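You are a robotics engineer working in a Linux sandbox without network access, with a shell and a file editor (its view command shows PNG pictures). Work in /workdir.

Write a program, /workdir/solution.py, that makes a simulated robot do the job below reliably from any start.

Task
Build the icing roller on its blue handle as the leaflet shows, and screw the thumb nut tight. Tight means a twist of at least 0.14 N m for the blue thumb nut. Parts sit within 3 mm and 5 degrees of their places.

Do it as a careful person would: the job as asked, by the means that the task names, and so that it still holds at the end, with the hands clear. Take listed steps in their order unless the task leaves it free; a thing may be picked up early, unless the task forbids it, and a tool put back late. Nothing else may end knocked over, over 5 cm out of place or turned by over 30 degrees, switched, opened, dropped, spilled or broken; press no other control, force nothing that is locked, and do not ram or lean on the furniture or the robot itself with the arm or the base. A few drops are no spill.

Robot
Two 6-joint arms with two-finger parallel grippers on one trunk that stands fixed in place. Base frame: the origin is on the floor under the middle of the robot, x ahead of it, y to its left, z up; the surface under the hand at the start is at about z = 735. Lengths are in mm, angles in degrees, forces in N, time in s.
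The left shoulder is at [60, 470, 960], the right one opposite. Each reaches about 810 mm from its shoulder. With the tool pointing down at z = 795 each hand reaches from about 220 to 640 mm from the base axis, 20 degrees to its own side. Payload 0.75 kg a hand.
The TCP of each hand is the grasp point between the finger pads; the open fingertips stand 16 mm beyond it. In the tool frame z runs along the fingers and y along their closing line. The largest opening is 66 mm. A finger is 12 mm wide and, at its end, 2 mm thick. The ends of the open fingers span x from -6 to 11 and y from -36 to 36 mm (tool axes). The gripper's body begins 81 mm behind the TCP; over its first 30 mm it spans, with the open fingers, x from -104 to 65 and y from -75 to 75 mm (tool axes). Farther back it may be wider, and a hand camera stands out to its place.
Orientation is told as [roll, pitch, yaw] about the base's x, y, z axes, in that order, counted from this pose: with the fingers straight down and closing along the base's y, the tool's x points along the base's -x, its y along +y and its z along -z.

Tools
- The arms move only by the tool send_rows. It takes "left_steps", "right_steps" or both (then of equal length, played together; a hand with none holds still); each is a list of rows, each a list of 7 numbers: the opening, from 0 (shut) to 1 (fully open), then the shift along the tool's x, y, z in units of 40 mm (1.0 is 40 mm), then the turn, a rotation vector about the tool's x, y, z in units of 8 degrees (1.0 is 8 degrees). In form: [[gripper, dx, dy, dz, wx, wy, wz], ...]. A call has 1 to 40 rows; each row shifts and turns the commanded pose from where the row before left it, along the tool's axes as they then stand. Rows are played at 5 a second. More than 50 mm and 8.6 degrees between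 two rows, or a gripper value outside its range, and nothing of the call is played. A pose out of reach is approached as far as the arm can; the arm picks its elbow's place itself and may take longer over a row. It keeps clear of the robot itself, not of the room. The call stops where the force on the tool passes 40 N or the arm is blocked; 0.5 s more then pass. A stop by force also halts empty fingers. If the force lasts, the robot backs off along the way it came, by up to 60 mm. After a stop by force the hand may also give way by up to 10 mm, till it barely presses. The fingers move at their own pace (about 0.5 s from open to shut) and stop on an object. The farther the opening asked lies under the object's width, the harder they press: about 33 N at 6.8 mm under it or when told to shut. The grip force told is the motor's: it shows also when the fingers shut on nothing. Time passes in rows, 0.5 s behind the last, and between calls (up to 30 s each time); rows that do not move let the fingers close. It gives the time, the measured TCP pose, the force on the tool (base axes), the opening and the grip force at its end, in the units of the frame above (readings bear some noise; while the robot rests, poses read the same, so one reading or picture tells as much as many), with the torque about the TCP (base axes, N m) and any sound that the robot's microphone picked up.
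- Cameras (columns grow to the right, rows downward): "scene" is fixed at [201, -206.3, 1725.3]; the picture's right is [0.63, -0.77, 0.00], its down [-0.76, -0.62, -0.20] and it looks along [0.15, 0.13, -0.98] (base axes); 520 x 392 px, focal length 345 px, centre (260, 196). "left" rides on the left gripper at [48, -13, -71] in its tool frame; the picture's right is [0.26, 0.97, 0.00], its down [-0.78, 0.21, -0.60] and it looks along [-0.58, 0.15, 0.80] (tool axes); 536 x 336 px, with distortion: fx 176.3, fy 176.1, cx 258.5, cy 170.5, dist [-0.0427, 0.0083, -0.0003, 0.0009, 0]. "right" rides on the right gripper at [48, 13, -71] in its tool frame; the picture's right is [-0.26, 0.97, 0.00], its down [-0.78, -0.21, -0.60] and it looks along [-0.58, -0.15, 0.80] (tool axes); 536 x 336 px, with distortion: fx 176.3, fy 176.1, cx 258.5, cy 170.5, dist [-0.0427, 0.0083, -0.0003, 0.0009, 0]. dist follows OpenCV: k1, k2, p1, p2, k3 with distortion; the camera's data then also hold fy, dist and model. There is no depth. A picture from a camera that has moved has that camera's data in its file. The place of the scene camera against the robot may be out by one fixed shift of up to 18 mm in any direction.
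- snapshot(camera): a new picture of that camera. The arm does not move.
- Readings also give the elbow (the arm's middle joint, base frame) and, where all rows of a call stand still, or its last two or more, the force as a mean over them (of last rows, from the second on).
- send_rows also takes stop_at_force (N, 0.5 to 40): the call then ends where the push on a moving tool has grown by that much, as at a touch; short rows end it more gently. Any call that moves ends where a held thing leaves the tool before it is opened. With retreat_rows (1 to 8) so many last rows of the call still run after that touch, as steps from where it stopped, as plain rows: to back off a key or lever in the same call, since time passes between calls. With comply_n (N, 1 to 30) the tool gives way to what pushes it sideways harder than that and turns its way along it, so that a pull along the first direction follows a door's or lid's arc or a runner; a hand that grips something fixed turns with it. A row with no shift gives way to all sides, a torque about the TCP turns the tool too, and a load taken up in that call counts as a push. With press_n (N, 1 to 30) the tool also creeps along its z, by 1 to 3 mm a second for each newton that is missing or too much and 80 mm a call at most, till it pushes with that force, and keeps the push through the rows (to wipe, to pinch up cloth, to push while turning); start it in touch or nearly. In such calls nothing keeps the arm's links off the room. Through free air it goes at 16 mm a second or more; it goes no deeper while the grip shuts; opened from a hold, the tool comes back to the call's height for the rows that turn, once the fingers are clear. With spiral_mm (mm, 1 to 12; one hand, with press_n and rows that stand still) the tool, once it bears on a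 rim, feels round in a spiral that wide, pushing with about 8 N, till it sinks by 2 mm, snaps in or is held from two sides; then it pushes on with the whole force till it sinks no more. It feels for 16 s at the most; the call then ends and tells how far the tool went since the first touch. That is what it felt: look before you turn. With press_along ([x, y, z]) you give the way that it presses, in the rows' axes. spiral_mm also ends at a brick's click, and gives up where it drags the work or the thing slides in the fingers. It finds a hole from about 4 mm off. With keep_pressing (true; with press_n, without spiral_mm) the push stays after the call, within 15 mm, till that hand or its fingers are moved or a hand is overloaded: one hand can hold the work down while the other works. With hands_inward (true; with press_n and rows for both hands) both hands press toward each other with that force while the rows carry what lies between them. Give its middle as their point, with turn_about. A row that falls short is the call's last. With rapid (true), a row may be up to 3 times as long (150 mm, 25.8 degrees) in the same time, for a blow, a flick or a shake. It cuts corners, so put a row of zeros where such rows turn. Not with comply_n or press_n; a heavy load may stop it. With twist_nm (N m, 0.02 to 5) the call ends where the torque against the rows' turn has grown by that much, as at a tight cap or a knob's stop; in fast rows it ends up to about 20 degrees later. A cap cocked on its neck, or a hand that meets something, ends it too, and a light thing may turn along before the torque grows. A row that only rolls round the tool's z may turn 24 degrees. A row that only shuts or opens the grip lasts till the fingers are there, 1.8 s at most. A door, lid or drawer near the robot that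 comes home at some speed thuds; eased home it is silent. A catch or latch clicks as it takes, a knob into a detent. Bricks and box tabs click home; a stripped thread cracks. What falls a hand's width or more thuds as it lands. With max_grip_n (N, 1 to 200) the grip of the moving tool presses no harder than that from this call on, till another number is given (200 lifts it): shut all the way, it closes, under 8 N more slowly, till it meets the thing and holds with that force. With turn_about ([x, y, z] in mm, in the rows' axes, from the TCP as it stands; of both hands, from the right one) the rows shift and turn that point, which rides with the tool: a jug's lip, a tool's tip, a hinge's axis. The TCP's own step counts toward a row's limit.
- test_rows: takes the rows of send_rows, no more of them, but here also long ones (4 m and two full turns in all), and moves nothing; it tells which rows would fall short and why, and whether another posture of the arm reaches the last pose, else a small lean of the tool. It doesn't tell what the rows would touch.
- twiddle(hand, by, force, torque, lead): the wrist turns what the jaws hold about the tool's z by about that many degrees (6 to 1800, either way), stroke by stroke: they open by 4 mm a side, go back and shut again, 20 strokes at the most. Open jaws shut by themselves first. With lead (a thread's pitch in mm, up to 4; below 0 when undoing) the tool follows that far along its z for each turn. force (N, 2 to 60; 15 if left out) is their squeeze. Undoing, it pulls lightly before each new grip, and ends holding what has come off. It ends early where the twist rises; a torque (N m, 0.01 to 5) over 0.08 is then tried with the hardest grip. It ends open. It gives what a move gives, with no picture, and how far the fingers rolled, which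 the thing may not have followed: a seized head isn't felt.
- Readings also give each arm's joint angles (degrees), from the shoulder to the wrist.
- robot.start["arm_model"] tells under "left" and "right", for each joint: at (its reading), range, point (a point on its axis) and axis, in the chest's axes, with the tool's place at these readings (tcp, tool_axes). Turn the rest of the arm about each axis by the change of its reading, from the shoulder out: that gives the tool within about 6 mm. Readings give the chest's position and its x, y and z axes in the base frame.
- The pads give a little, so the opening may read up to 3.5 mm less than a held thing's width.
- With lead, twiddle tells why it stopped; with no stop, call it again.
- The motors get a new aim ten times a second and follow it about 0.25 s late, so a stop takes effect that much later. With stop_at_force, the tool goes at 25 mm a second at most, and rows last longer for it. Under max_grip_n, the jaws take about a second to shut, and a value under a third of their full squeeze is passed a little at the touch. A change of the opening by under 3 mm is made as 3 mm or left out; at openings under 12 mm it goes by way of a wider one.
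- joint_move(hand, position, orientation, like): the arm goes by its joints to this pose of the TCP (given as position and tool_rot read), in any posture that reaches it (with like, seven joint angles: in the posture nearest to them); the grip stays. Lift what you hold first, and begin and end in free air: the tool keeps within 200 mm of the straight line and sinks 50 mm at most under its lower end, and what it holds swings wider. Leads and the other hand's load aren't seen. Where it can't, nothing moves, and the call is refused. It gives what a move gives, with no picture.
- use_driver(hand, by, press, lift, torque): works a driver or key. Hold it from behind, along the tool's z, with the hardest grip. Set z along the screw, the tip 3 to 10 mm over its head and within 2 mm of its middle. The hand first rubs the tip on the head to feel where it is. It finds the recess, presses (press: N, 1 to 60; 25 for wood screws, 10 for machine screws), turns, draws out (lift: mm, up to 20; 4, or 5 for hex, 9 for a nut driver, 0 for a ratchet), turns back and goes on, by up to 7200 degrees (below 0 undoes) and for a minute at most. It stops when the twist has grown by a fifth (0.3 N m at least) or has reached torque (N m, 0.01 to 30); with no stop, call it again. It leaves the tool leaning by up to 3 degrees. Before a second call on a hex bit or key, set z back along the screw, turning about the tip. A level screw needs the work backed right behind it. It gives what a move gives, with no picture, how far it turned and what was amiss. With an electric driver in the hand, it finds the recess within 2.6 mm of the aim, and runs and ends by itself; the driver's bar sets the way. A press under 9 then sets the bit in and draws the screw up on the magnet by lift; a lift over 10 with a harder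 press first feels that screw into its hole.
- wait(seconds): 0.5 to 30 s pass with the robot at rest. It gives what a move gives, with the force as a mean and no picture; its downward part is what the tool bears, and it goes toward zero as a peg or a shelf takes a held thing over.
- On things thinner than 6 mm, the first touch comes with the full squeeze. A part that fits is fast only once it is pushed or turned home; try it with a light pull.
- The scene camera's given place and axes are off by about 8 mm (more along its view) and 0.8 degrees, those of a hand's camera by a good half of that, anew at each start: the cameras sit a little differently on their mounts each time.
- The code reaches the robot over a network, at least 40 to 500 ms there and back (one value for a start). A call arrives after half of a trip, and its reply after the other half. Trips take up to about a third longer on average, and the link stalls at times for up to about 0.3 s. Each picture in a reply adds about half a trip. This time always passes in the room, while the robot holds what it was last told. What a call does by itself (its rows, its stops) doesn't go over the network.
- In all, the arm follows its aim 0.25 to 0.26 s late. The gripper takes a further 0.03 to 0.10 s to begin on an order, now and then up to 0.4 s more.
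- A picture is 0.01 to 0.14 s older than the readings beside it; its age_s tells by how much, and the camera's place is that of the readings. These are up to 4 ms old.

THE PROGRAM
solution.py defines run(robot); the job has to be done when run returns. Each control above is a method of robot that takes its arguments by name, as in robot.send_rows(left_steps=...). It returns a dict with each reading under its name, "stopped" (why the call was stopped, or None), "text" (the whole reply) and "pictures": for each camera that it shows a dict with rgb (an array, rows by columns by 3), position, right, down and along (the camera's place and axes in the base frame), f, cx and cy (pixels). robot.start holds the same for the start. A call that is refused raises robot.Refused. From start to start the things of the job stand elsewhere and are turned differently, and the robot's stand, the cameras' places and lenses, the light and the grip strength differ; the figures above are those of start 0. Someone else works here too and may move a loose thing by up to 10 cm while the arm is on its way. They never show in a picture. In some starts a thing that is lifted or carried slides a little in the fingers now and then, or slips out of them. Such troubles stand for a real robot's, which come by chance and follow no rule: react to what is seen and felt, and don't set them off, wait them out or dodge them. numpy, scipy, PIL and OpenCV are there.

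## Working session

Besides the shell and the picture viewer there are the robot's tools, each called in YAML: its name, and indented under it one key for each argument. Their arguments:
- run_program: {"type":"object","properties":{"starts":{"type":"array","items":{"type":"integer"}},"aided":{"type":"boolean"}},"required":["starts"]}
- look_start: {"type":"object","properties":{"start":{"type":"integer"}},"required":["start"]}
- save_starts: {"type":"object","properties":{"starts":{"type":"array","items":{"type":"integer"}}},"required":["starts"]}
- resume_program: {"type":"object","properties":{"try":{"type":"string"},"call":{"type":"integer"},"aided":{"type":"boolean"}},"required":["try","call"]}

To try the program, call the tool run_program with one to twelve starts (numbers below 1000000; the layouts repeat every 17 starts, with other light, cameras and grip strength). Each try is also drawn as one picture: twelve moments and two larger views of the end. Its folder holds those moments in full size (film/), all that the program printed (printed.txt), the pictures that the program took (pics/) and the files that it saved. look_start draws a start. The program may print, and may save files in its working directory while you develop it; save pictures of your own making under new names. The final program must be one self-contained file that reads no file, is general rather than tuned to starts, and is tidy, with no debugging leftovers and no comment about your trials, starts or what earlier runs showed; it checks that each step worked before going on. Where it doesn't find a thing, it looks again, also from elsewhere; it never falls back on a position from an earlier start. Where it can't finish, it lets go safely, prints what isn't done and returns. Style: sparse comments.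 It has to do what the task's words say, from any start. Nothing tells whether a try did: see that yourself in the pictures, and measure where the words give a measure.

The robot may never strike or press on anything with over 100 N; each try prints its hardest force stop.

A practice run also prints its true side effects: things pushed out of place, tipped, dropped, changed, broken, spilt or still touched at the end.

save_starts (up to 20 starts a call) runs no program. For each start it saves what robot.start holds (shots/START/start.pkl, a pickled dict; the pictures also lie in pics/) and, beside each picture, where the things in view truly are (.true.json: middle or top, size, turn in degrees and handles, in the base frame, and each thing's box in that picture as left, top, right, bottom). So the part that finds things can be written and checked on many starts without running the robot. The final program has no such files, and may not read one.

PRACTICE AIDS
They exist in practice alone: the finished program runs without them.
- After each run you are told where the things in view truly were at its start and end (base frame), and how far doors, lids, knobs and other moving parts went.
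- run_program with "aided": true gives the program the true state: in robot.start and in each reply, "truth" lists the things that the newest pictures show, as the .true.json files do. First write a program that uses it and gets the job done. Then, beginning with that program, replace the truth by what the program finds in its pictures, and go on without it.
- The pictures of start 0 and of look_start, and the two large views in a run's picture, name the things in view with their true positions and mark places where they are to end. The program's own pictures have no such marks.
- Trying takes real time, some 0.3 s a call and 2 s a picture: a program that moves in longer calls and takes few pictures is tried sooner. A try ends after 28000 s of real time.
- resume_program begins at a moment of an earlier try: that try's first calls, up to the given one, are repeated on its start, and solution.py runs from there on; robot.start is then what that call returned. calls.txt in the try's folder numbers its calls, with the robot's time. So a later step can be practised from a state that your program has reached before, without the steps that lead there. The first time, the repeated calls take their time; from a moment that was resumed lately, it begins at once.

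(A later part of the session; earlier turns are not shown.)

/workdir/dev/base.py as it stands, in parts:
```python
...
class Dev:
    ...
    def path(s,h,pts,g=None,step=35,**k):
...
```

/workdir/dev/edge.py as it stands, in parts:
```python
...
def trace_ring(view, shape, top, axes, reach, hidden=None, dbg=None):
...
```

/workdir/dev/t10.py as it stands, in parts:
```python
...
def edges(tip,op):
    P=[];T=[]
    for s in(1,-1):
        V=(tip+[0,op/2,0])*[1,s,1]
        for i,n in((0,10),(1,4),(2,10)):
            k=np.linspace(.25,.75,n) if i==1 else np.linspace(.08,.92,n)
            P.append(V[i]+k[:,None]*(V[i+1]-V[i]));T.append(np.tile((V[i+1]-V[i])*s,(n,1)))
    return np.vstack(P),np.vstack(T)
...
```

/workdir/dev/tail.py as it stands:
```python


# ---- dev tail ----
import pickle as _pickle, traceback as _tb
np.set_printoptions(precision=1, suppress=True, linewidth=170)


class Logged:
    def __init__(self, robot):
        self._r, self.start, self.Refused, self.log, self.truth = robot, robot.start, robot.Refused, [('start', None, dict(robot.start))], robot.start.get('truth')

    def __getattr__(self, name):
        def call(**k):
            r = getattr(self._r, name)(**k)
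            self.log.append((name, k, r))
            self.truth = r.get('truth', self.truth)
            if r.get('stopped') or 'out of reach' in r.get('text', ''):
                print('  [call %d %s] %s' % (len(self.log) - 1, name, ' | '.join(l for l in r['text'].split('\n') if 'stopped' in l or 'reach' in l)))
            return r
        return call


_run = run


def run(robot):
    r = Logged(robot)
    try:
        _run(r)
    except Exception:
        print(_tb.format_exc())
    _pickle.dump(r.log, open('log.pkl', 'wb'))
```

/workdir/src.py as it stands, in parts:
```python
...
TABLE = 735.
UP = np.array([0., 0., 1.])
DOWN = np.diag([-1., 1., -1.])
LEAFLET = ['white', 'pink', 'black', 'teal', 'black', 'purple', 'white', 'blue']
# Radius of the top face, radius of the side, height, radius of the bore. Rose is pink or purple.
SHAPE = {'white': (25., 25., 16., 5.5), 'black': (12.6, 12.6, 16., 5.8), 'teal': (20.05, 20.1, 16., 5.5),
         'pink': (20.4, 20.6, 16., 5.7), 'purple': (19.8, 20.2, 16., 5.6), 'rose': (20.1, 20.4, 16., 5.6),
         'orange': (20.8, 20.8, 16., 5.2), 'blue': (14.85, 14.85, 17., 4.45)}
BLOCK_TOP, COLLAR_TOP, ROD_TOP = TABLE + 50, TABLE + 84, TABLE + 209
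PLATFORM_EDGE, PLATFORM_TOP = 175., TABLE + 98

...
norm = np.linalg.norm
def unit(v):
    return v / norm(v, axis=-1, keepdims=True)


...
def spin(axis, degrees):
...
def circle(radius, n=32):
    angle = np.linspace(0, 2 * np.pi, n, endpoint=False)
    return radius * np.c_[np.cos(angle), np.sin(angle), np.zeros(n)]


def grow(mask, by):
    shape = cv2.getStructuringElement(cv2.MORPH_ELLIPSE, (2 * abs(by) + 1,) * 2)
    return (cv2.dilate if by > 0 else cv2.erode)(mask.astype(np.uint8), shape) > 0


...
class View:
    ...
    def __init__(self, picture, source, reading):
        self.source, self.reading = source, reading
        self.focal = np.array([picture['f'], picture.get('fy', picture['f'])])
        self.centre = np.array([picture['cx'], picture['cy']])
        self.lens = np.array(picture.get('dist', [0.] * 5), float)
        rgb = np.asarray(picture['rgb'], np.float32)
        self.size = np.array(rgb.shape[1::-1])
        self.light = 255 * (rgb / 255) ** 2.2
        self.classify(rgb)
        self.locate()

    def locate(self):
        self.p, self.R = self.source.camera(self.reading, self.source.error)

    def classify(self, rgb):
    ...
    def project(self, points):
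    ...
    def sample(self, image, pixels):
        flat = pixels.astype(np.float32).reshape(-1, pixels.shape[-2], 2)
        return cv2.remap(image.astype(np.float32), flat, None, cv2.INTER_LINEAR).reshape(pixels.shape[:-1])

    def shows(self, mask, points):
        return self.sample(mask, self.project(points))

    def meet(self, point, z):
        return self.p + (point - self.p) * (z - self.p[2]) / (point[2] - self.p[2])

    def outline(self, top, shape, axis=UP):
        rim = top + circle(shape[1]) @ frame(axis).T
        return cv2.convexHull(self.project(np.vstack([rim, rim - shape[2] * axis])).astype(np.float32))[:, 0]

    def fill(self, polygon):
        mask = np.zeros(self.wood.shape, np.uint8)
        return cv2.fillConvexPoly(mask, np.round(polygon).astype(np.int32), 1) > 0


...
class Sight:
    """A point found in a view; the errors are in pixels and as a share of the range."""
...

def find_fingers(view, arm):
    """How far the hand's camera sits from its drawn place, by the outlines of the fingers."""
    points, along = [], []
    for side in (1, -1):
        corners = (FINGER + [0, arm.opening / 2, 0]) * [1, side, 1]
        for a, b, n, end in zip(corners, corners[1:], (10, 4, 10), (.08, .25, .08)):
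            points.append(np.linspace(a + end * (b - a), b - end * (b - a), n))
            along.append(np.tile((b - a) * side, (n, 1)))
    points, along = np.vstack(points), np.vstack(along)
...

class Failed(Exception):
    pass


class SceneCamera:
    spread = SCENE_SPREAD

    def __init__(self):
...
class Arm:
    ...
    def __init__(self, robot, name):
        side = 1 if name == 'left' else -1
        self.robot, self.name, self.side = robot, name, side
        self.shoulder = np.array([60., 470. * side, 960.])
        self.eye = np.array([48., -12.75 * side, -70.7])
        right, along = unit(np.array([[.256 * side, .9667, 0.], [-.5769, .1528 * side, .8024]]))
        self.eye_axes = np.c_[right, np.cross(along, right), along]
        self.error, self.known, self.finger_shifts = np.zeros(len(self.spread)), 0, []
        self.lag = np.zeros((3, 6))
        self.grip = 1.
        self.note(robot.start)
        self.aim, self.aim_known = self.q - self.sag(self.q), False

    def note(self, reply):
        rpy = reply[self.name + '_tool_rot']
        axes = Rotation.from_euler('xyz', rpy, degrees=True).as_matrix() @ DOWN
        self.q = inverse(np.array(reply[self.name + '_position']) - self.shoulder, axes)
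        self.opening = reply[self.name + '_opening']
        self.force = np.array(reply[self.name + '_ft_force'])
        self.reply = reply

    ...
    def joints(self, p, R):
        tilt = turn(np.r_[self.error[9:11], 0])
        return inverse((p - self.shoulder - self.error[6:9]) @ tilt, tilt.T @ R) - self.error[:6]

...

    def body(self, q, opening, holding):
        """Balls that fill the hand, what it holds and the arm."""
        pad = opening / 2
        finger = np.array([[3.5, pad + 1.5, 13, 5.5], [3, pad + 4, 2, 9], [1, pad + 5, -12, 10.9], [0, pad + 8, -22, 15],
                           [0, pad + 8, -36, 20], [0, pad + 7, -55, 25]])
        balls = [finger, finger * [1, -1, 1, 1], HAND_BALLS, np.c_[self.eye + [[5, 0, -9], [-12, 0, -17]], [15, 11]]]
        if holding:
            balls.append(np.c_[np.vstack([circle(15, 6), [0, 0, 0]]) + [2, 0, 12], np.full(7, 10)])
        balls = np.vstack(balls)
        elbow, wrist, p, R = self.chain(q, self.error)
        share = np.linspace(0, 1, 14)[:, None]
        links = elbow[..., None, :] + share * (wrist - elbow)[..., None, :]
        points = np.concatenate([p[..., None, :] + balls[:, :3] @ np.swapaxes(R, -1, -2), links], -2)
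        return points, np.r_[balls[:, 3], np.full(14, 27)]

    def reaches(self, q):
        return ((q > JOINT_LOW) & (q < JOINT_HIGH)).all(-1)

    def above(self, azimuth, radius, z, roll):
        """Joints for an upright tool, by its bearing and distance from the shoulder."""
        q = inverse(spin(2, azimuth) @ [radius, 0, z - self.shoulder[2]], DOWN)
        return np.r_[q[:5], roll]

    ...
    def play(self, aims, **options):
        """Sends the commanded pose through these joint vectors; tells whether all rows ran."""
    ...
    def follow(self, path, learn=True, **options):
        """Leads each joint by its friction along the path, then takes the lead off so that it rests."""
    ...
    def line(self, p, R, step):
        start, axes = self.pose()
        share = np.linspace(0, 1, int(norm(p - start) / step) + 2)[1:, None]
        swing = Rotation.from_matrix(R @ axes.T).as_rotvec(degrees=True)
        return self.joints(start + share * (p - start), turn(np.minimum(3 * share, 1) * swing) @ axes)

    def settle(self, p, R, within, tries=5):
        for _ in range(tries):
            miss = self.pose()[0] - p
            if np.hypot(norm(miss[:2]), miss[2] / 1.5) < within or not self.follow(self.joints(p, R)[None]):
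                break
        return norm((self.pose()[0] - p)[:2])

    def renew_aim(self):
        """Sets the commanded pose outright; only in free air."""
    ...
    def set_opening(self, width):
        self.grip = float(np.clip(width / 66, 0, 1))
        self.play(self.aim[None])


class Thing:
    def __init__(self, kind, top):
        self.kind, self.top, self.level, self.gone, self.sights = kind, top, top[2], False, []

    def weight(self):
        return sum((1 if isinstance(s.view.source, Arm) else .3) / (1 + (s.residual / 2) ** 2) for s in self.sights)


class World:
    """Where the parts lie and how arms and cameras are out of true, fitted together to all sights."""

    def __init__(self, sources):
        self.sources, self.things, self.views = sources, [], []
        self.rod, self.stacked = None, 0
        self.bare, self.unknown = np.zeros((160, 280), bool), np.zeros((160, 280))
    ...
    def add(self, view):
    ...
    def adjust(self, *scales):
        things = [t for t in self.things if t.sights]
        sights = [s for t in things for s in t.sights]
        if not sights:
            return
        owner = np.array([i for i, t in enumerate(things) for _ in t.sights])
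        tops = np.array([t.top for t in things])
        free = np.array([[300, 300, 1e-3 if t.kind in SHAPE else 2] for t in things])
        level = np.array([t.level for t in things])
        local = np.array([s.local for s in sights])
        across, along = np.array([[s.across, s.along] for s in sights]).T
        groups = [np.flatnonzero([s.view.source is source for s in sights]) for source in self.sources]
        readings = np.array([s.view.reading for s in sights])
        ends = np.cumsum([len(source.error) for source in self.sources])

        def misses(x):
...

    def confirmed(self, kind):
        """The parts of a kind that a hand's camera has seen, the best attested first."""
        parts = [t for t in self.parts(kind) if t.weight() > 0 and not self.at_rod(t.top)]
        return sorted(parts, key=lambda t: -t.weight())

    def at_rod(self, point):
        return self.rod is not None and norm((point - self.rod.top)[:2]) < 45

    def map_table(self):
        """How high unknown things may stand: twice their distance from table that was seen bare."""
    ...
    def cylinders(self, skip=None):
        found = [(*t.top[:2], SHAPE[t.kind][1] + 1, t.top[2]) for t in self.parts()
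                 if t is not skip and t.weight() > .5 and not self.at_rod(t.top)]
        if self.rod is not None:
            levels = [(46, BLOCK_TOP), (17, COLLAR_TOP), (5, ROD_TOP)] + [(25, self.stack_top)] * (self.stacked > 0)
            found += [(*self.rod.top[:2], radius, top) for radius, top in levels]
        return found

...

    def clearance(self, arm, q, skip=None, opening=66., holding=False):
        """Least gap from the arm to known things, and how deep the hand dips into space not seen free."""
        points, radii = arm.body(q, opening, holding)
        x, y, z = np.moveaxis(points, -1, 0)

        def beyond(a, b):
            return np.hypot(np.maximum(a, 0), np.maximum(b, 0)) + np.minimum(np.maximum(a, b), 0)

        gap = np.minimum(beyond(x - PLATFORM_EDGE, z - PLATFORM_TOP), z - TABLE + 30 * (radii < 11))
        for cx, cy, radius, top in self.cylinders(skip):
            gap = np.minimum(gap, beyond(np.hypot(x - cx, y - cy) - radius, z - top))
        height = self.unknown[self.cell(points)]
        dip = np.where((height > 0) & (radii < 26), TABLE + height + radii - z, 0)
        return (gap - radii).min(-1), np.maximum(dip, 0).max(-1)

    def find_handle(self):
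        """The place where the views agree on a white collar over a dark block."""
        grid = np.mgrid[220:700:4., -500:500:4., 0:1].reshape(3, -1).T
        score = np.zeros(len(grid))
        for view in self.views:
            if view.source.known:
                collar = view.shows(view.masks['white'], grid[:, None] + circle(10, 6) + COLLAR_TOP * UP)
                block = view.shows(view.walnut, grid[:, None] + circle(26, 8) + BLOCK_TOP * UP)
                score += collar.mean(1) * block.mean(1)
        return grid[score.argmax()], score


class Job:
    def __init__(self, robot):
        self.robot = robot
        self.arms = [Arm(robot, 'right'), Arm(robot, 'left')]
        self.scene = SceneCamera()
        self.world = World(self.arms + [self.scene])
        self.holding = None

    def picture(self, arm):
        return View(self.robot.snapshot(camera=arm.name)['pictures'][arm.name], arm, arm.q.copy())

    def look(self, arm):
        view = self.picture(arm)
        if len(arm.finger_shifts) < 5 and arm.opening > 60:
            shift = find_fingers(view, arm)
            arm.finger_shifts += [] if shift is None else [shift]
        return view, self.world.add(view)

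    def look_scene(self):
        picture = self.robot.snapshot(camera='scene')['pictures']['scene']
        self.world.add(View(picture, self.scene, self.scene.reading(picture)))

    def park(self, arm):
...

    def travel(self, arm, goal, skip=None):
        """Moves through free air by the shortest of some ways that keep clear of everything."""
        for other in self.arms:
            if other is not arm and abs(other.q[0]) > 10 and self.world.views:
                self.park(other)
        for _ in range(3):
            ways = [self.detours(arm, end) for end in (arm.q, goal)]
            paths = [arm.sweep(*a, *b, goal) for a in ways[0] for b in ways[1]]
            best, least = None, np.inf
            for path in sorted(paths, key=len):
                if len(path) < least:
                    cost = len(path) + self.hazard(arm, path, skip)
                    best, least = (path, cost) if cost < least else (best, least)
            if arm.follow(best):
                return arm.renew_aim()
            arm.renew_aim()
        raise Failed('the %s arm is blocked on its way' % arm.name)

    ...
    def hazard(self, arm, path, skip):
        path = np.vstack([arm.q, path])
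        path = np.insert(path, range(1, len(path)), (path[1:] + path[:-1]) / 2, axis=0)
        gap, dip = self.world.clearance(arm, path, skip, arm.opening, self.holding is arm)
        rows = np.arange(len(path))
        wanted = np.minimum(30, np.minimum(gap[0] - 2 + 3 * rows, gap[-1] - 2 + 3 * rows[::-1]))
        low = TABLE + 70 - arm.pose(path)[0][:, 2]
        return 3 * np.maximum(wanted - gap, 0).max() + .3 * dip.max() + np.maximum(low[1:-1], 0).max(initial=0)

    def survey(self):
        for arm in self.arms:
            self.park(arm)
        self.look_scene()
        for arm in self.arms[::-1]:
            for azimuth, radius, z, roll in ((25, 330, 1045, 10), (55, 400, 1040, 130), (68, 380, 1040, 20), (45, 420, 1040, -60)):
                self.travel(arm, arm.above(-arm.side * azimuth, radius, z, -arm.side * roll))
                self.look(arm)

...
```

View /workdir/view/m.png

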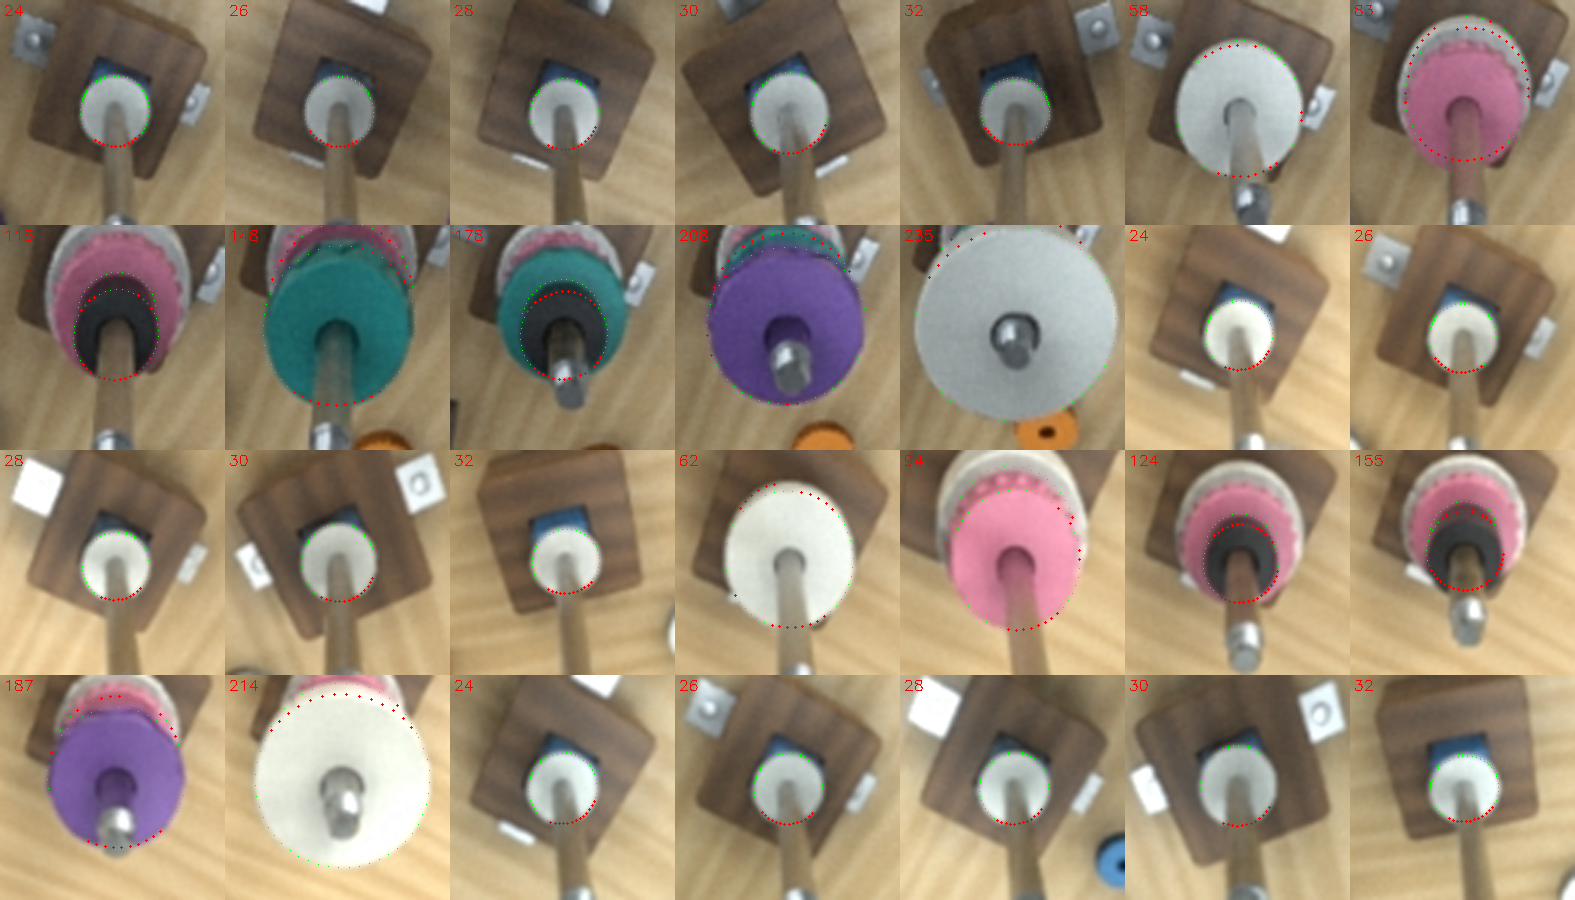

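```bash
cd /workdir; cp src.py dev/src_ctx2.py; python - <<'E'
s=open('src.py').read()
def rep(a,b,n=1):
    global s
    assert s.count(a)>=1,a
    s=s.replace(a,b) if n==0 else s.replace(a,b,n)
rep("""# Radius of the top face, radius of the side, height, radius of the bore. Rose is pink or purple.
SHAPE = {'white': (25., 25., 16., 5.5), 'black': (12.6, 12.6, 16., 5.8), 'teal': (20.05, 20.1, 16., 5.5),
         'pink': (20.4, 20.6, 16., 5.7), 'purple': (19.8, 20.2, 16., 5.6), 'rose': (20.1, 20.4, 16., 5.6),
         'orange': (20.8, 20.8, 16., 5.2), 'blue': (14.85, 14.85, 17., 4.45)}
BLOCK_TOP, COLLAR_TOP, ROD_TOP = TABLE + 50, TABLE + 84, TABLE + 209
""","""NUT = LEAFLET[-1]
# Radius of the top face, radius of the side, height, radius of the bore: from afar, and along the sharp edges.
SHAPE = {'white': (25., 25., 16., 5.5), 'black': (12.6, 12.6, 16., 5.8), 'teal': (20.05, 20.1, 16., 5.5),
         'rose': (20.1, 20.4, 16., 5.6), 'orange': (20.8, 20.8, 16., 5.2), 'blue': (14.85, 14.85, 17., 4.45)}
EDGES = {'white': (24.8, 24.85, 16., 5.35), 'black': (12.85, 12.85, 16., 5.7), 'teal': (20.4, 20.5, 16., 5.45),
         'pink': (20.2, 20.65, 16., 5.55), 'purple': (20.15, 20.35, 16., 5.7), 'blue': (15.3, 15.3, 17., 4.4),
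         'collar': (15.1, 15.1, 3., 0.)}
HUE = {'pink': 'rose', 'purple': 'rose'}
BLOCK_TOP, COLLAR_TOP, ROD_TOP = TABLE + 50, TABLE + 84.5, TABLE + 209
HOVER = 60.
""")
rep("""        rgb = np.asarray(picture['rgb'], np.float32)
        self.size = np.array(rgb.shape[1::-1])
        self.light = 255 * (rgb / 255) ** 2.2
        self.classify(rgb)
        self.locate()
""","""        self.rgb = np.asarray(picture['rgb'], np.uint8)
        self.size = np.array(self.rgb.shape[1::-1])
        self.classify(self.rgb.astype(np.float32))
        self.locate()

    @property
    def light(self):
        return cv2.LUT(self.rgb, 255 * np.linspace(0, 1, 256, dtype=np.float32) ** 2.2)
""")
rep("""        return cv2.remap(image.astype(np.float32), flat, None, cv2.INTER_LINEAR).reshape(pixels.shape[:-1])
""","""        values = cv2.remap(image.astype(np.float32), flat, None, cv2.INTER_LINEAR)
        return values.reshape(pixels.shape[:-1] + image.shape[2:])
""")
rep("""def find_fingers(view, arm):""",'''def trace_ring(view, kind, middle, axes, reach, hidden=None):
    """Fits a near ring by its edges, within reach along its axes and in tilt about its y.

    Gives its middle, the tilt, and the share of the edges that agree."""
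    face, side, height, bore = EDGES[kind]
    eye, ring, half = (view.p - middle) @ axes, circle(1, 48), UP * height / 2
    points = [face * ring + half, (side * ring - half)[ring @ eye > side]]
    points = np.vstack(points + [bore * ring[::2] + half] * (bore > 0))
    reach, light = np.array(reach, float), view.light

    def pixels(x, points=points):
        tilted = points @ np.swapaxes(spin(1, x[..., 3]), -1, -2)
        return view.project(middle + (tilted + x[..., None, :3]) @ axes.T)

    base = pixels(np.zeros(4))
    normal = unit((pixels(np.zeros(4), points + .001 * np.cross(UP, points)) - base)[:, ::-1] * [1, -1])
    shown = np.ones(len(points), bool) if hidden is None else view.sample(hidden, base) < .5
    cell = 1.6 * norm(eye) / view.focal[0]
    steps = [np.linspace(-r, r, 2 * int(r / s) + 1) * (r >= s) for r, s in zip(reach, (cell, cell, 1.5 * cell, 6))]
    grid = np.stack(np.meshgrid(*steps), -1).reshape(-1, 4)
    tried, smooth = pixels(grid), np.log(cv2.GaussianBlur(light, (0, 0), .8) + 3)
    jump = norm(view.sample(smooth, tried + 1.5 * normal) - view.sample(smooth, tried - 1.5 * normal), axis=-1)
    x = grid[(np.sqrt(np.minimum(jump, 1))[:, shown].mean(1) - .01 * ((grid / reach) ** 2).sum(1)).argmax()]
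    for width in (3.5, 3, 2.5):
        start = pixels(x)
        profile = view.sample(light, start[:, None] + np.linspace(-width, width, 17)[:, None] * normal[:, None])
        a, b = profile[:, :2].mean(1, keepdims=True), profile[:, -2:].mean(1, keepdims=True)
        share = ((profile - a) * (b - a)).sum(2) / (((b - a) ** 2).sum(2) + 1e-6)
        edge = width - width / 8 * (np.clip(share, 0, 1).sum(1) - .5)
        contrast = norm(np.log((b + 3) / (a + 3))[:, 0], axis=1)
        weight = shown * np.minimum(contrast / .5, 1) * (abs(np.diff(share)).sum(1) < 1.6)

        def misses(x):
            return ((pixels(x) - start) * normal).sum(1) - edge

        x = least_squares(lambda x: np.r_[weight * misses(x), .6 * x / reach], x, loss='cauchy', f_scale=.4).x
    return middle + axes @ x[:3], x[3], ((weight > .3) & (abs(misses(x)) < .7))[shown].mean()


def find_fingers(view, arm):''')
rep("""class Failed(Exception):
    pass
""","""class Failed(Exception):
    pass


class Lost(Exception):
    pass
""")
rep("""        self.grip = 1.
""","""        self.grip, self.load = 1., None
""")
rep("def body(self, q, opening, holding):","def body(self, q, opening):")
rep("        if holding:\n","        if self.load:\n")
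rep("""        self.force = np.array(reply[self.name + '_ft_force'])
""","")
rep("""class Thing:
""",'''class Load:
    """A held part: its middle in the tool's axes, and the tool's lean that sets it upright."""

    def __init__(self, kind, middle, lean):
        self.kind, self.middle, self.lean, self.tilt_bias = kind, middle, lean, None

    def measure(self, view, arm):
        p, R = arm.pose()
        middle, tilt, share = trace_ring(view, self.kind, p + R @ self.middle, R @ spin(1, -self.lean) @ DOWN, (11, 1, 11, 25))
        if self.tilt_bias is None:
            self.tilt_bias = np.clip(tilt, -3, 3)
        if share > .33:
            self.middle, self.lean = (middle - p) @ R, self.lean - (tilt - self.tilt_bias)
        return share > .33


class Thing:
''')
rep("""for s in self.sights)


class World""","""for s in self.sights)

    def colour(self):
        if self.kind != 'rose':
            return self.kind
        return 'purple' if np.median([s.bluish for s in self.sights]) > .43 else 'pink'


class World""")
rep("free = np.array([[300, 300, 1e-3 if t.kind in SHAPE else 2] for t in things])","free = np.array([300, 300, 1e-3])")
rep('''    def confirmed(self, kind):
        """The parts of a kind that a hand's camera has seen, the best attested first."""
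        parts = [t for t in self.parts(kind) if t.weight() > 0 and not self.at_rod(t.top)]
        return sorted(parts, key=lambda t: -t.weight())
''','''    def candidates(self, kind):
        """The parts of a kind that lie on the table, the best attested first."""
        parts = [t for t in self.parts() if t.sights and t.colour() == kind and not self.at_rod(t.top)]
        return sorted(parts, key=lambda t: -t.weight())
''')
rep("norm((point - self.rod.top)[:2]) < 45","norm((point - self.rod.top)[:2]) < 40")
rep("""            found += [(*self.rod.top[:2], radius, top) for radius, top in levels]""",
"""            found += [(*self.rod.top[:2], radius, top) for radius, top in levels[:2 if skip is self.rod else 4]]""")
rep("def clearance(self, arm, q, skip=None, opening=66., holding=False):","def clearance(self, arm, q, skip, opening):")
rep("arm.body(q, opening, holding)","arm.body(q, opening)")
rep("self.world.clearance(arm, path, skip, arm.opening, self.holding is arm)","self.world.clearance(arm, path, skip, max(arm.opening, 66 * arm.grip))")
rep("""        return grid[score.argmax()], score
""","""        return grid[score.argmax()] + COLLAR_TOP * UP if score.max() > 1 else None

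    def rod_mask(self, view, down_to):
        tip = np.r_[self.rod.top[:2], ROD_TOP]
        return grow(view.fill(view.outline(tip, (0, 7.5, ROD_TOP - down_to))), 1)
""")
rep("""        self.holding = None
""","""        self.builder, self.last_seen = None, np.array([400., 0., TABLE])
""")
rep("""        return view, self.world.add(view)
""","""        self.world.add(view)
        return view
""")
rep("""            if arm.follow(best):
                return arm.renew_aim()
            arm.renew_aim()
""","""            arrived = arm.follow(best)
            arm.renew_aim()
            self.check_load(arm)
            if arrived:
                return
""")
i=s.index("    def survey(self):")
s=s[:i]+'''    def check_load(self, arm):
        if arm.load and arm.opening < 2 * EDGES[arm.load.kind][0] - 9:
            kind, arm.load, self.last_seen = arm.load.kind, None, arm.pose()[0]
            raise Lost('the %s part is not in the hand' % kind)

    def shift(self, arm, p, R, step, within=None):
        """A straight move; tells whether it ran to its end."""
        done = arm.follow(arm.line(p, R, step), learn=within is not None)
        if done and within:
            arm.settle(p, R, within)
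        self.check_load(arm)
        return done

    def rise(self, arm, z):
        for _ in range(3):
            p, R = arm.pose()
            if p[2] > z - 12 or self.shift(arm, np.r_[p[:2], z], R, 15):
                break
        arm.renew_aim()

    def survey(self, stations):
        self.look_scene()
        for arm in self.arms[::-1]:
            for azimuth, radius, z, roll in stations:
                self.travel(arm, arm.above(-arm.side * azimuth, radius, z, -arm.side * roll))
                self.look(arm)

    def over_rod(self, roll, height=45.):
        arm = self.builder
        q = arm.joints(np.r_[self.world.rod.top[:2], ROD_TOP + height], DOWN)
        p, R = arm.pose(np.r_[q[:5], roll])
        self.travel(arm, arm.joints(p + 10 * R[:, 0], R))

    def find_rod(self):
        world = self.world
        for stations in STATIONS * 2:
            self.survey(stations)
            collar = world.find_handle()
            if collar is None or min(arm.known for arm in self.arms) < 3:
                continue
            rod = world.rod = Thing('collar', collar)
            world.things.append(rod)
            world.map_table()
            self.builder = min(self.arms, key=lambda arm: norm(arm.shoulder - collar))
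            for roll in (-100, -35, 35, 100):
                self.over_rod(roll)
                view = self.look(self.builder)
                for reach in (10, 3):
                    middle, _, share = trace_ring(view, 'collar', rod.top - 1.5 * UP, np.eye(3), (reach, reach, 5, .1),
                                                  world.rod_mask(view, COLLAR_TOP))
                    if share > .7:
                        rod.top = view.meet(middle, COLLAR_TOP - 1.5) + 1.5 * UP
                if share > .7:
                    rod.sights.append(Sight(view, 'collar', middle + 1.5 * UP, .2, .02))
                    world.adjust(6, 3)
            if len(rod.sights) >= 3:
                return world.map_table()
            world.things.remove(rod)
        raise Failed('the handle was not found')

    def search(self, kind):
        """Looks over the table for a part, beginning where one was last lost or missed."""
        self.look_scene()
        spots = np.mgrid[260:600:110., -440:441:110., 960:961].reshape(3, -1).T
        for spot in sorted(spots, key=lambda spot: norm(spot - self.last_seen)):
            if self.world.candidates(kind):
                return
            for arm in sorted(self.arms, key=lambda arm: norm(arm.shoulder - spot) - 80 * (arm is self.builder)):
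                poses = self.grasps(arm, spot, [0], [0], None, 66.)
                if poses:
                    arm.grip = 1.
                    self.travel(arm, arm.joints(*poses[0][1:3]))
                    self.look(arm)
                    break
        if not self.world.candidates(kind):
            raise Failed('no %s part was found' % kind)

    def grasps(self, arm, middle, leans, heights, skip, opening, cants=(0,), held=None):
        """Tool poses round a part's middle, the best first, each as cost, place, axes and lean."""
        yaw, lean, cant = [a.ravel() for a in np.meshgrid(np.arange(0, 360, 10.), leans, cants)]
        R = spin(2, yaw) @ DOWN @ spin(0, cant) @ spin(1, lean)
        rise = 6 * abs(np.sin(np.radians(lean))) + opening / 2 * abs(np.sin(np.radians(cant)))
        p = middle - R @ [1.5, 0, 12] + np.outer(rise, UP) if held is None else middle - R @ held
        q = arm.joints(p + np.reshape(heights, (-1, 1, 1)) * UP, R[None])
        ok = np.flatnonzero(arm.reaches(q).all(0))
        if not len(ok):
            return []
        gap, dip = self.world.clearance(arm, q[:, ok], skip, opening)
        gap, dip = gap.min(0), dip.max(0)
        strain = np.maximum(24 - q[:, ok, 2].min(0), 0) + np.maximum(25 - q[:, ok, 4].min(0), 0)
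        cost = abs(lean[ok]) + 4 * abs(cant[ok]) + 2.5 * np.maximum(22 - gap, 0) + .5 * dip + .05 * abs(q[0, ok, 5]) + strain
        return [(c, p[i], R[i], lean[i]) for c, g, i in sorted(zip(cost, gap, ok)) if g > 3]

    @staticmethod
    def jaws(kind):
        return min(66., 2 * EDGES[kind][1] + 24)

    def plan_pick(self, part, kind):
        """The cheapest grasp by either arm; setting the part down again on the way counts against it."""
        plans = []
        for arm in self.arms:
            poses = self.grasps(arm, part.top - 8 * UP, np.arange(-40, 41, 4), [0, HOVER / 2, HOVER], part,
                                self.jaws(kind), (0, -4, 4))
            plans += [(cost + 45 * (not self.fits_rod(arm, kind, lean)), arm, p, R, lean) for cost, p, R, lean in poses]
        return min(plans, key=lambda plan: plan[0], default=None)

    def fits_rod(self, arm, kind, lean):
        return arm is self.builder and abs(lean) <= (3.5 if kind == NUT else 33)

    def fetch(self, kind):
        """Ends with the part in the builder's hand."""
        for _ in range(12):
            if not self.world.candidates(kind):
                self.search(kind)
            parts = self.world.candidates(kind)
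            sure = [part for part in parts if part.weight() > min(1.5, .9 * parts[0].weight())]
            plans = [(self.plan_pick(part, kind), part) for part in sure[:LEAFLET[self.world.stacked:].count(kind)]]
            plans = [(plan, part) for plan, part in plans if plan]
            if not plans:
                parts[0].gone = True
                continue
            # Of two like parts the more awkward goes first, while the stack is low.
            (_, arm, p, R, lean), part = max(plans, key=lambda entry: entry[0][0])
            if self.pick(arm, part, kind, p, R):
                if self.fits_rod(arm, kind, lean):
                    return
                self.put_down(arm)
        raise Failed('the %s part could not be picked up' % kind)

    @staticmethod
    def lying(view, kind, middle):
        """The middle of a part that lies flat near a place, or None."""
        found, _, share = trace_ring(view, kind, middle, np.eye(3), (8, 8, 5, .1))
        face = found + UP * EDGES[kind][2] / 2 + circle(.75 * EDGES[kind][0])
        right_size = abs(found[2] - middle[2]) < .06 * (view.p[2] - middle[2])
        if share > .5 and right_size and view.shows(view.masks[HUE.get(kind, kind)], face).mean() > .5:
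            return view.meet(found, middle[2])
        return None

    def pick(self, arm, part, kind, p, R):
        planned = part.top - UP * EDGES[kind][2] / 2
        self.last_seen, arm.grip = planned, self.jaws(kind) / 66
        self.travel(arm, arm.joints(p + HOVER * UP, R), part)
        view = self.look(arm)
        middle = self.lying(view, kind, part.top - UP * EDGES[kind][2] / 2)
        if middle is None or part.gone:
            part.gone = True
            return False
        p = p + middle - planned
        down = self.shift(arm, p, R, 12, 1.2)
        found = self.lying(self.picture(arm), kind, middle) if down else None
        if found is None or norm(found - middle) > 3.5:
            self.rise(arm, p[2] + HOVER)
            self.look(arm)
            return False
        arm.set_opening(0)
        part.gone = True
        p, R = arm.pose()
        arm.load = Load(kind, (found - p) @ R * [1, 0, 1], np.degrees(np.arctan2(R[2, 0], -R[2, 2])))
        self.check_load(arm)
        arm.load.measure(self.picture(arm), arm)
        self.rise(arm, p[2] + HOVER)
        return True

    def put_down(self, arm):
        """Sets the load on a free spot where the builder can take it upright."""
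        world, load = self.world, arm.load
        spots = np.mgrid[260:521:20., -300:301:20., 0:1].reshape(3, -1).T + UP * (TABLE + EDGES[load.kind][2] / 2)
        room = 5 * cv2.distanceTransform(world.bare.astype(np.uint8), cv2.DIST_L2, 5)[world.cell(spots)]
        for x, y, radius, top in world.cylinders():
            room = np.minimum(room, norm(spots[:, :2] - [x, y], axis=1) - radius - .25 * (top - TABLE))
        plans = []
        for i in np.argsort(-np.minimum(room, 60) + .05 * norm(spots - [340, 0, TABLE], axis=1))[:60]:
            here = self.grasps(arm, spots[i], [load.lean], [3, HOVER], None, self.jaws(load.kind), held=load.middle)
            again = self.grasps(self.builder, spots[i], [0], [0, HOVER], None, self.jaws(load.kind))
            if here and again and room[i] > 25:
                plans.append((here[0][0] + again[0][0] - min(room[i], 60), spots[i], here[0][2]))
        if not plans:
            raise Failed('there is no free spot for the %s part' % load.kind)
        _, spot, R = min(plans, key=lambda plan: plan[0])
        self.travel(arm, arm.joints(spot - R @ load.middle + HOVER * UP, R))
        lean = load.lean
        load.measure(self.picture(arm), arm)
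        R = R @ spin(1, np.clip(load.lean - lean, -10, 10))
        p = spot - R @ load.middle + .5 * UP
        self.shift(arm, p, R, 10, 1.2)
        self.release(arm, p[2] + HOVER)
        self.last_seen = spot
        self.look(arm)

    def release(self, arm, z):
        kind, arm.load = arm.load.kind, None
        arm.set_opening(self.jaws(kind))
        self.rise(arm, z)

    def line_up(self, offset, roll=None):
        """Brings the load just over the rod's tip; gives the pose at which it would touch."""
        arm, world = self.builder, self.world
        load = arm.load
        middle = np.r_[world.rod.top[:2] + offset, ROD_TOP + EDGES[load.kind][2] / 2]
        depth = min(85, ROD_TOP - world.stack_top)
        poses = self.grasps(arm, middle, [load.lean], [25, -depth], world.rod, arm.opening, held=load.middle)
        if not poses or abs(load.lean) > (8 if load.kind == NUT else 40) or not 4 < load.middle[2] < 20:
            return None
        _, p, R, lean = poses[0] if roll is None else min(poses, key=lambda pose: abs(arm.joints(*pose[1:3])[5] - roll))
        if norm(arm.pose()[0] - p) > 15:
            self.travel(arm, arm.joints(p + 22 * UP, R))
        for _ in range(4):
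            before = load.middle
            if not load.measure(self.picture(arm), arm):
                return None
            R, lean = R @ spin(1, load.lean - lean), load.lean
            p = middle - R @ load.middle
            if norm(load.middle - before) < 1 and norm(arm.pose()[0] - p - 5 * UP) < 3:
                break
            self.shift(arm, p + 5 * UP, R, 7, .7)
        return p, R

    def thread(self):
        """Lowers the held ring over the rod and lets it slide onto the stack."""
        arm = self.builder
        deepest = min(85, ROD_TOP - self.world.stack_top - 1)
        for offset in OFFSETS:
            pose = self.line_up(offset)
            if pose is None:
                break
            p, R = pose
            for depth in [d for d in (1, 3.5, 6, 9, 14, 20, 26, 50) if d < deepest - 2] + [deepest]:
                done = self.shift(arm, p - depth * UP, R, 3 if depth < 30 else 6)
                sunk = p[2] - arm.pose()[0][2]
                if not done or depth - sunk > 4.5:
                    break
            if sunk > min(deepest - 6, 30):
                return self.release(arm, ROD_TOP + 40)
            self.shift(arm, p + 6 * UP, R, 5)
            arm.renew_aim()
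        self.rise(arm, ROD_TOP + 50)
        self.put_down(arm)

    def on_stack(self, kind):
        """Whether the top of the stack shows this part."""
        arm, world = self.builder, self.world
        arm.grip = 1.
        self.over_rod(float(np.clip(arm.q[5], -100, 100)))
        view = self.look(arm)
        top = world.stack_top + 16
        face = np.r_[world.rod.top[:2], top] + circle(.78 * EDGES[kind][0])
        shown = view.shows(world.rod_mask(view, top), face) < .5
        return view.shows(view.masks[HUE.get(kind, kind)], face)[shown].mean() > .7

    def mount(self, kind):
        for _ in range(6):
            try:
                self.fetch(kind)
                self.start_nut() if kind == NUT else self.thread()
            except Lost as trouble:
                print('Starting this part again:', trouble)
                for arm in self.arms:
                    arm.set_opening(self.jaws(kind) if arm.grip == 0 else 66 * arm.grip)
                    p = arm.pose()[0]
                    self.rise(arm, ROD_TOP + 40 if self.world.at_rod(p) else TABLE + HOVER + 20)
            if self.on_stack(kind):
                return
        raise Failed('the %s part could not be put on the rod' % kind)

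    def build(self):
        for arm in self.arms:
            self.park(arm)
        self.find_rod()
        for kind in LEAFLET:
            self.mount(kind)
            self.world.stacked += 1


def run(robot):
    job = Job(robot)
    job.build()
'''
rep("""HOVER = 60.
""","""HOVER = 60.
# Places to look from: bearing and distance from the shoulder, height, roll of the hand.
STATIONS = [((25, 330, 1045, 10), (55, 400, 1040, 130), (68, 380, 1040, 20), (45, 420, 1040, -60)),
            ((35, 420, 1030, 90), (60, 470, 1020, -20), (40, 300, 1030, -30))]
OFFSETS = [(0, 0), (0, 0), (2, 0), (-2, 0), (0, 2), (0, -2), (2.5, 2.5), (-2.5, 2.5), (-2.5, -2.5), (2.5, -2.5)]
""")
open('src.py','w').write(s)
E
cat > dev/exp2.py <<'E'


def _nut(self):
    arm, w, robot = self.builder, self.world, self.robot
    def extra(r): return ' | '.join(l for l in r['text'].split('\n') if not l.startswith(('left','right','chest','t:')))
    def state(tag):
        v=self.picture(arm); p,R=arm.pose()
        T=[(x['name'][:4],x['centre'],x['tilt'],x['yaw']) for x in robot.truth if 'nut' in x['name'] or 'handle' in x['name']]
        print('%-7s'%tag,'z %.1f q6 %.1f/%.1f'%(p[2],arm.q[5],arm.aim[5]),'tq',arm.reply[arm.name+'_wrist_torque'][2],'op %.1f'%arm.opening,T,extra(arm.reply)[:200])
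    p,R=self.line_up((0,0),-140); state('pre')
    for d in (0,2.5,4): self.shift(arm,p-d*UP,R,3); state('d%g'%d)
    mid=arm.load.middle; arm.load=None
    for stroke in range(9):
        for k in range(7):
            aim=arm.aim.copy(); ok=arm.play(aim+np.outer(np.arange(1,9)*5,np.eye(6)[5]),twist_nm=.2)
            if not ok or k%3==0: state('s%d.%d'%(stroke,k))
            if not ok: break
        if not ok: break
        arm.set_opening(45); back=arm.aim.copy(); back[5]=-140; arm.play(np.linspace(arm.aim,back,36)[1:])
        v=self.picture(arm); guess=arm.pose()[0]+arm.pose()[1]@mid
        m,t,sh=trace_ring(v,'blue',guess,np.eye(3),(4,4,7,.1)); print('seen',m-np.r_[w.rod.top[:2],0],sh)
        R=arm.pose()[1]; arm.settle(m-R@[0,0,13],R,1); arm.set_opening(0); state('regrip')
    for k in range(3): arm.call('send_rows',**{arm.name+'_steps':[[0]*7]*3}); state('rest')
    for k in range(25):
        arm.call('send_rows',**{arm.name+'_steps':[[0,0,0,0,0,0,.25]]+[[0]*7]*2}); state('+2')
    arm.call('send_rows',**{arm.name+'_steps':[[.7,0,0,0,0,0,0]]*3}); state('open')
    raise Failed('end')
Job.start_nut=_nut
E
cat src.py dev/exp2.py dev/tail.py > solution.py; cat dev/fake.py | head -30
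```

```text
# crude offline robot: perfect kinematics, pictures are the start pictures (only for catching python errors)
import sys,pickle,numpy as np
sys.path.insert(0,'/workdir')
from scipy.spatial.transform import Rotation as Rot
D=np.diag([-1.,1,-1])
class Fake:
    class Refused(Exception): pass
    def __init__(s,k):
        s.start=pickle.load(open('/workdir/runs/006_start%d/log.pkl'%k,'rb'))[0][1]; s.r=dict(s.start); s.n=0
    def put(s,h,p,R):
        s.r=dict(s.r); s.r[h+'_position']=list(p); s.r[h+'_tool_rot']=list(Rot.from_matrix(R@D).as_euler('xyz',degrees=True)); s.r['text']='';s.r['stopped']=None; return s.r
    def send_rows(s,left_steps=None,right_steps=None,**k):
        h='left' if left_steps else 'right'; p=np.array(s.r[h+'_position']);R=Rot.from_euler('xyz',s.r[h+'_tool_rot'],degrees=True).as_matrix()@D
        for r in left_steps or right_steps:
            r=np.array(r,float); assert np.linalg.norm(r[1:4])<1.25 and np.linalg.norm(r[4:])<1.075
            p=p+R@r[1:4]*40; R=R@Rot.from_rotvec(r[4:]*8,degrees=True).as_matrix(); s.n+=1
        print(h,len(left_steps or right_steps),p.round())
        return s.put(h,p,R)
    def joint_move(s,hand,position,orientation,like=None): return s.put(hand,position,Rot.from_euler('xyz',orientation,degrees=True).as_matrix()@D)
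    def snapshot(s,camera): return {'pictures':{camera:s.start['pictures'][camera]}}
    def twiddle(s,**k): return s.r
    def wait(s,**k): return s.r
if __name__=='__main__':
    import solution,os; os.chdir('/tmp'); solution.run(Fake(0))
```

```bash
cd /workdir; cat > dev/tail.py <<'E'


# ---- dev tail ----
import pickle as _pickle, traceback as _tb, os as _os, time as _time
np.set_printoptions(precision=1, suppress=True, linewidth=170)
RESUME = None


class Logged:
    def __init__(self, robot, past=None):
        self._r, self.Refused, self.past = robot, robot.Refused, past or []
        self.start = past[0][2] if past else robot.start
        self.log, self.truth, self.t = [('start', None, dict(self.start))], self.start.get('truth'), 0

    def __getattr__(self, name):
        def call(**k):
            n = len(self.log)
            if n < len(self.past):
                assert self.past[n][0] == name, ('replay differs', n, name, self.past[n][0])
                r = self.past[n][2]
            else:
                r = getattr(self._r, name)(**k)
            self.log.append((name, k, r))
            self.truth, self.t = r.get('truth', self.truth), r.get('t', self.t)
            if (r.get('stopped') or 'out of reach' in r.get('text', '')) and 'twist_nm' not in k:
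                print('  [call %d %s] %s' % (n, name, ' | '.join(l for l in r['text'].split('\n') if 'stopped' in l or 'reach' in l)[:230]))
            return r
        return call


def _trace(name, show):
    f = getattr(Job, name)

    def g(self, *a, **k):
        r = f(self, *a, **k)
        print('%4d t%4.0f %s %s' % (len(self.robot.log) - 1, self.robot.t, name, show(self, r, *a)))
        return r
    setattr(Job, name, g)


def _true_off(j):
    T = j.robot.truth
    if not T: return ''
    H = [np.array(x['centre']) for x in T if 'handle' in x['name']]
    C = [np.array(x['centre']) for x in T if x['centre'][2] > 945 and ('ring' in x['name'] or 'spacer' in x['name'] or 'nut' in x['name'])]
    return 'true off %s' % (min(C, key=lambda c: norm(c - H[0])) - H[0] - [0, 0, 110]) if H and C else ''


def _ld(a): return '' if not a.load else 'held %s lean %.1f op %.1f' % (a.load.middle, a.load.lean, a.opening)


_trace('find_rod', lambda j, r: '%s %s res %s parts %s' % (j.builder.name, j.world.rod.top, np.array([s.residual for s in j.world.rod.sights]), [(t.colour()[:3], round(t.weight(), 1)) for t in j.world.parts()]))
_trace('search', lambda j, r, k: k)
_trace('pick', lambda j, r, arm, part, kind, p, R: '%s %s %s %s %s' % (kind, arm.name, part.top[:2], r, _ld(arm)))
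_trace('put_down', lambda j, r, arm: j.last_seen)
_trace('line_up', lambda j, r, off, *a: '%s %s %s %s' % (off, _ld(j.builder), 'None' if r is None else j.builder.pose()[0] - r[0], _true_off(j)))
_trace('on_stack', lambda j, r, k: '%s %s' % (k, r))
_run = run


def run(robot):
    past = _pickle.load(open('/workdir/runs/%s/log.pkl' % RESUME[0], 'rb'))[:RESUME[1] + 1] if RESUME else getattr(robot, 'past', None)
    r = Logged(robot, past)
    t = _time.process_time()
    try:
        _run(r)
    except Exception:
        print(_tb.format_exc()[-700:])
    print('cpu %.0f s, robot %.0f s' % (_time.process_time() - t, r.t), _os.path.exists('/workdir/src.py'), _os.getcwd())
    if not hasattr(robot, 'past'):
        _pickle.dump(r.log, open('log.pkl', 'wb'))
E
cat > dev/replay.py <<'E'
# python dev/replay.py RUN [file]  : re-executes a program against the logged replies
import sys,pickle
run=sys.argv[1]; code=open(sys.argv[2] if len(sys.argv)>2 else f'/workdir/runs/{run}/solution.py').read()
class R:
    past=pickle.load(open(f'/workdir/runs/{run}/log.pkl','rb'))
    class Refused(Exception): pass
G={'__name__':'sol'}; exec(compile(code,'sol','exec'),G); G['RESUME']=None
if len(sys.argv)>3: exec(open(sys.argv[3]).read(),G)
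G['run'](R())
E
cat src.py dev/exp2.py dev/tail.py > solution.py; python -c "import solution"
```

```text
(no output)
```

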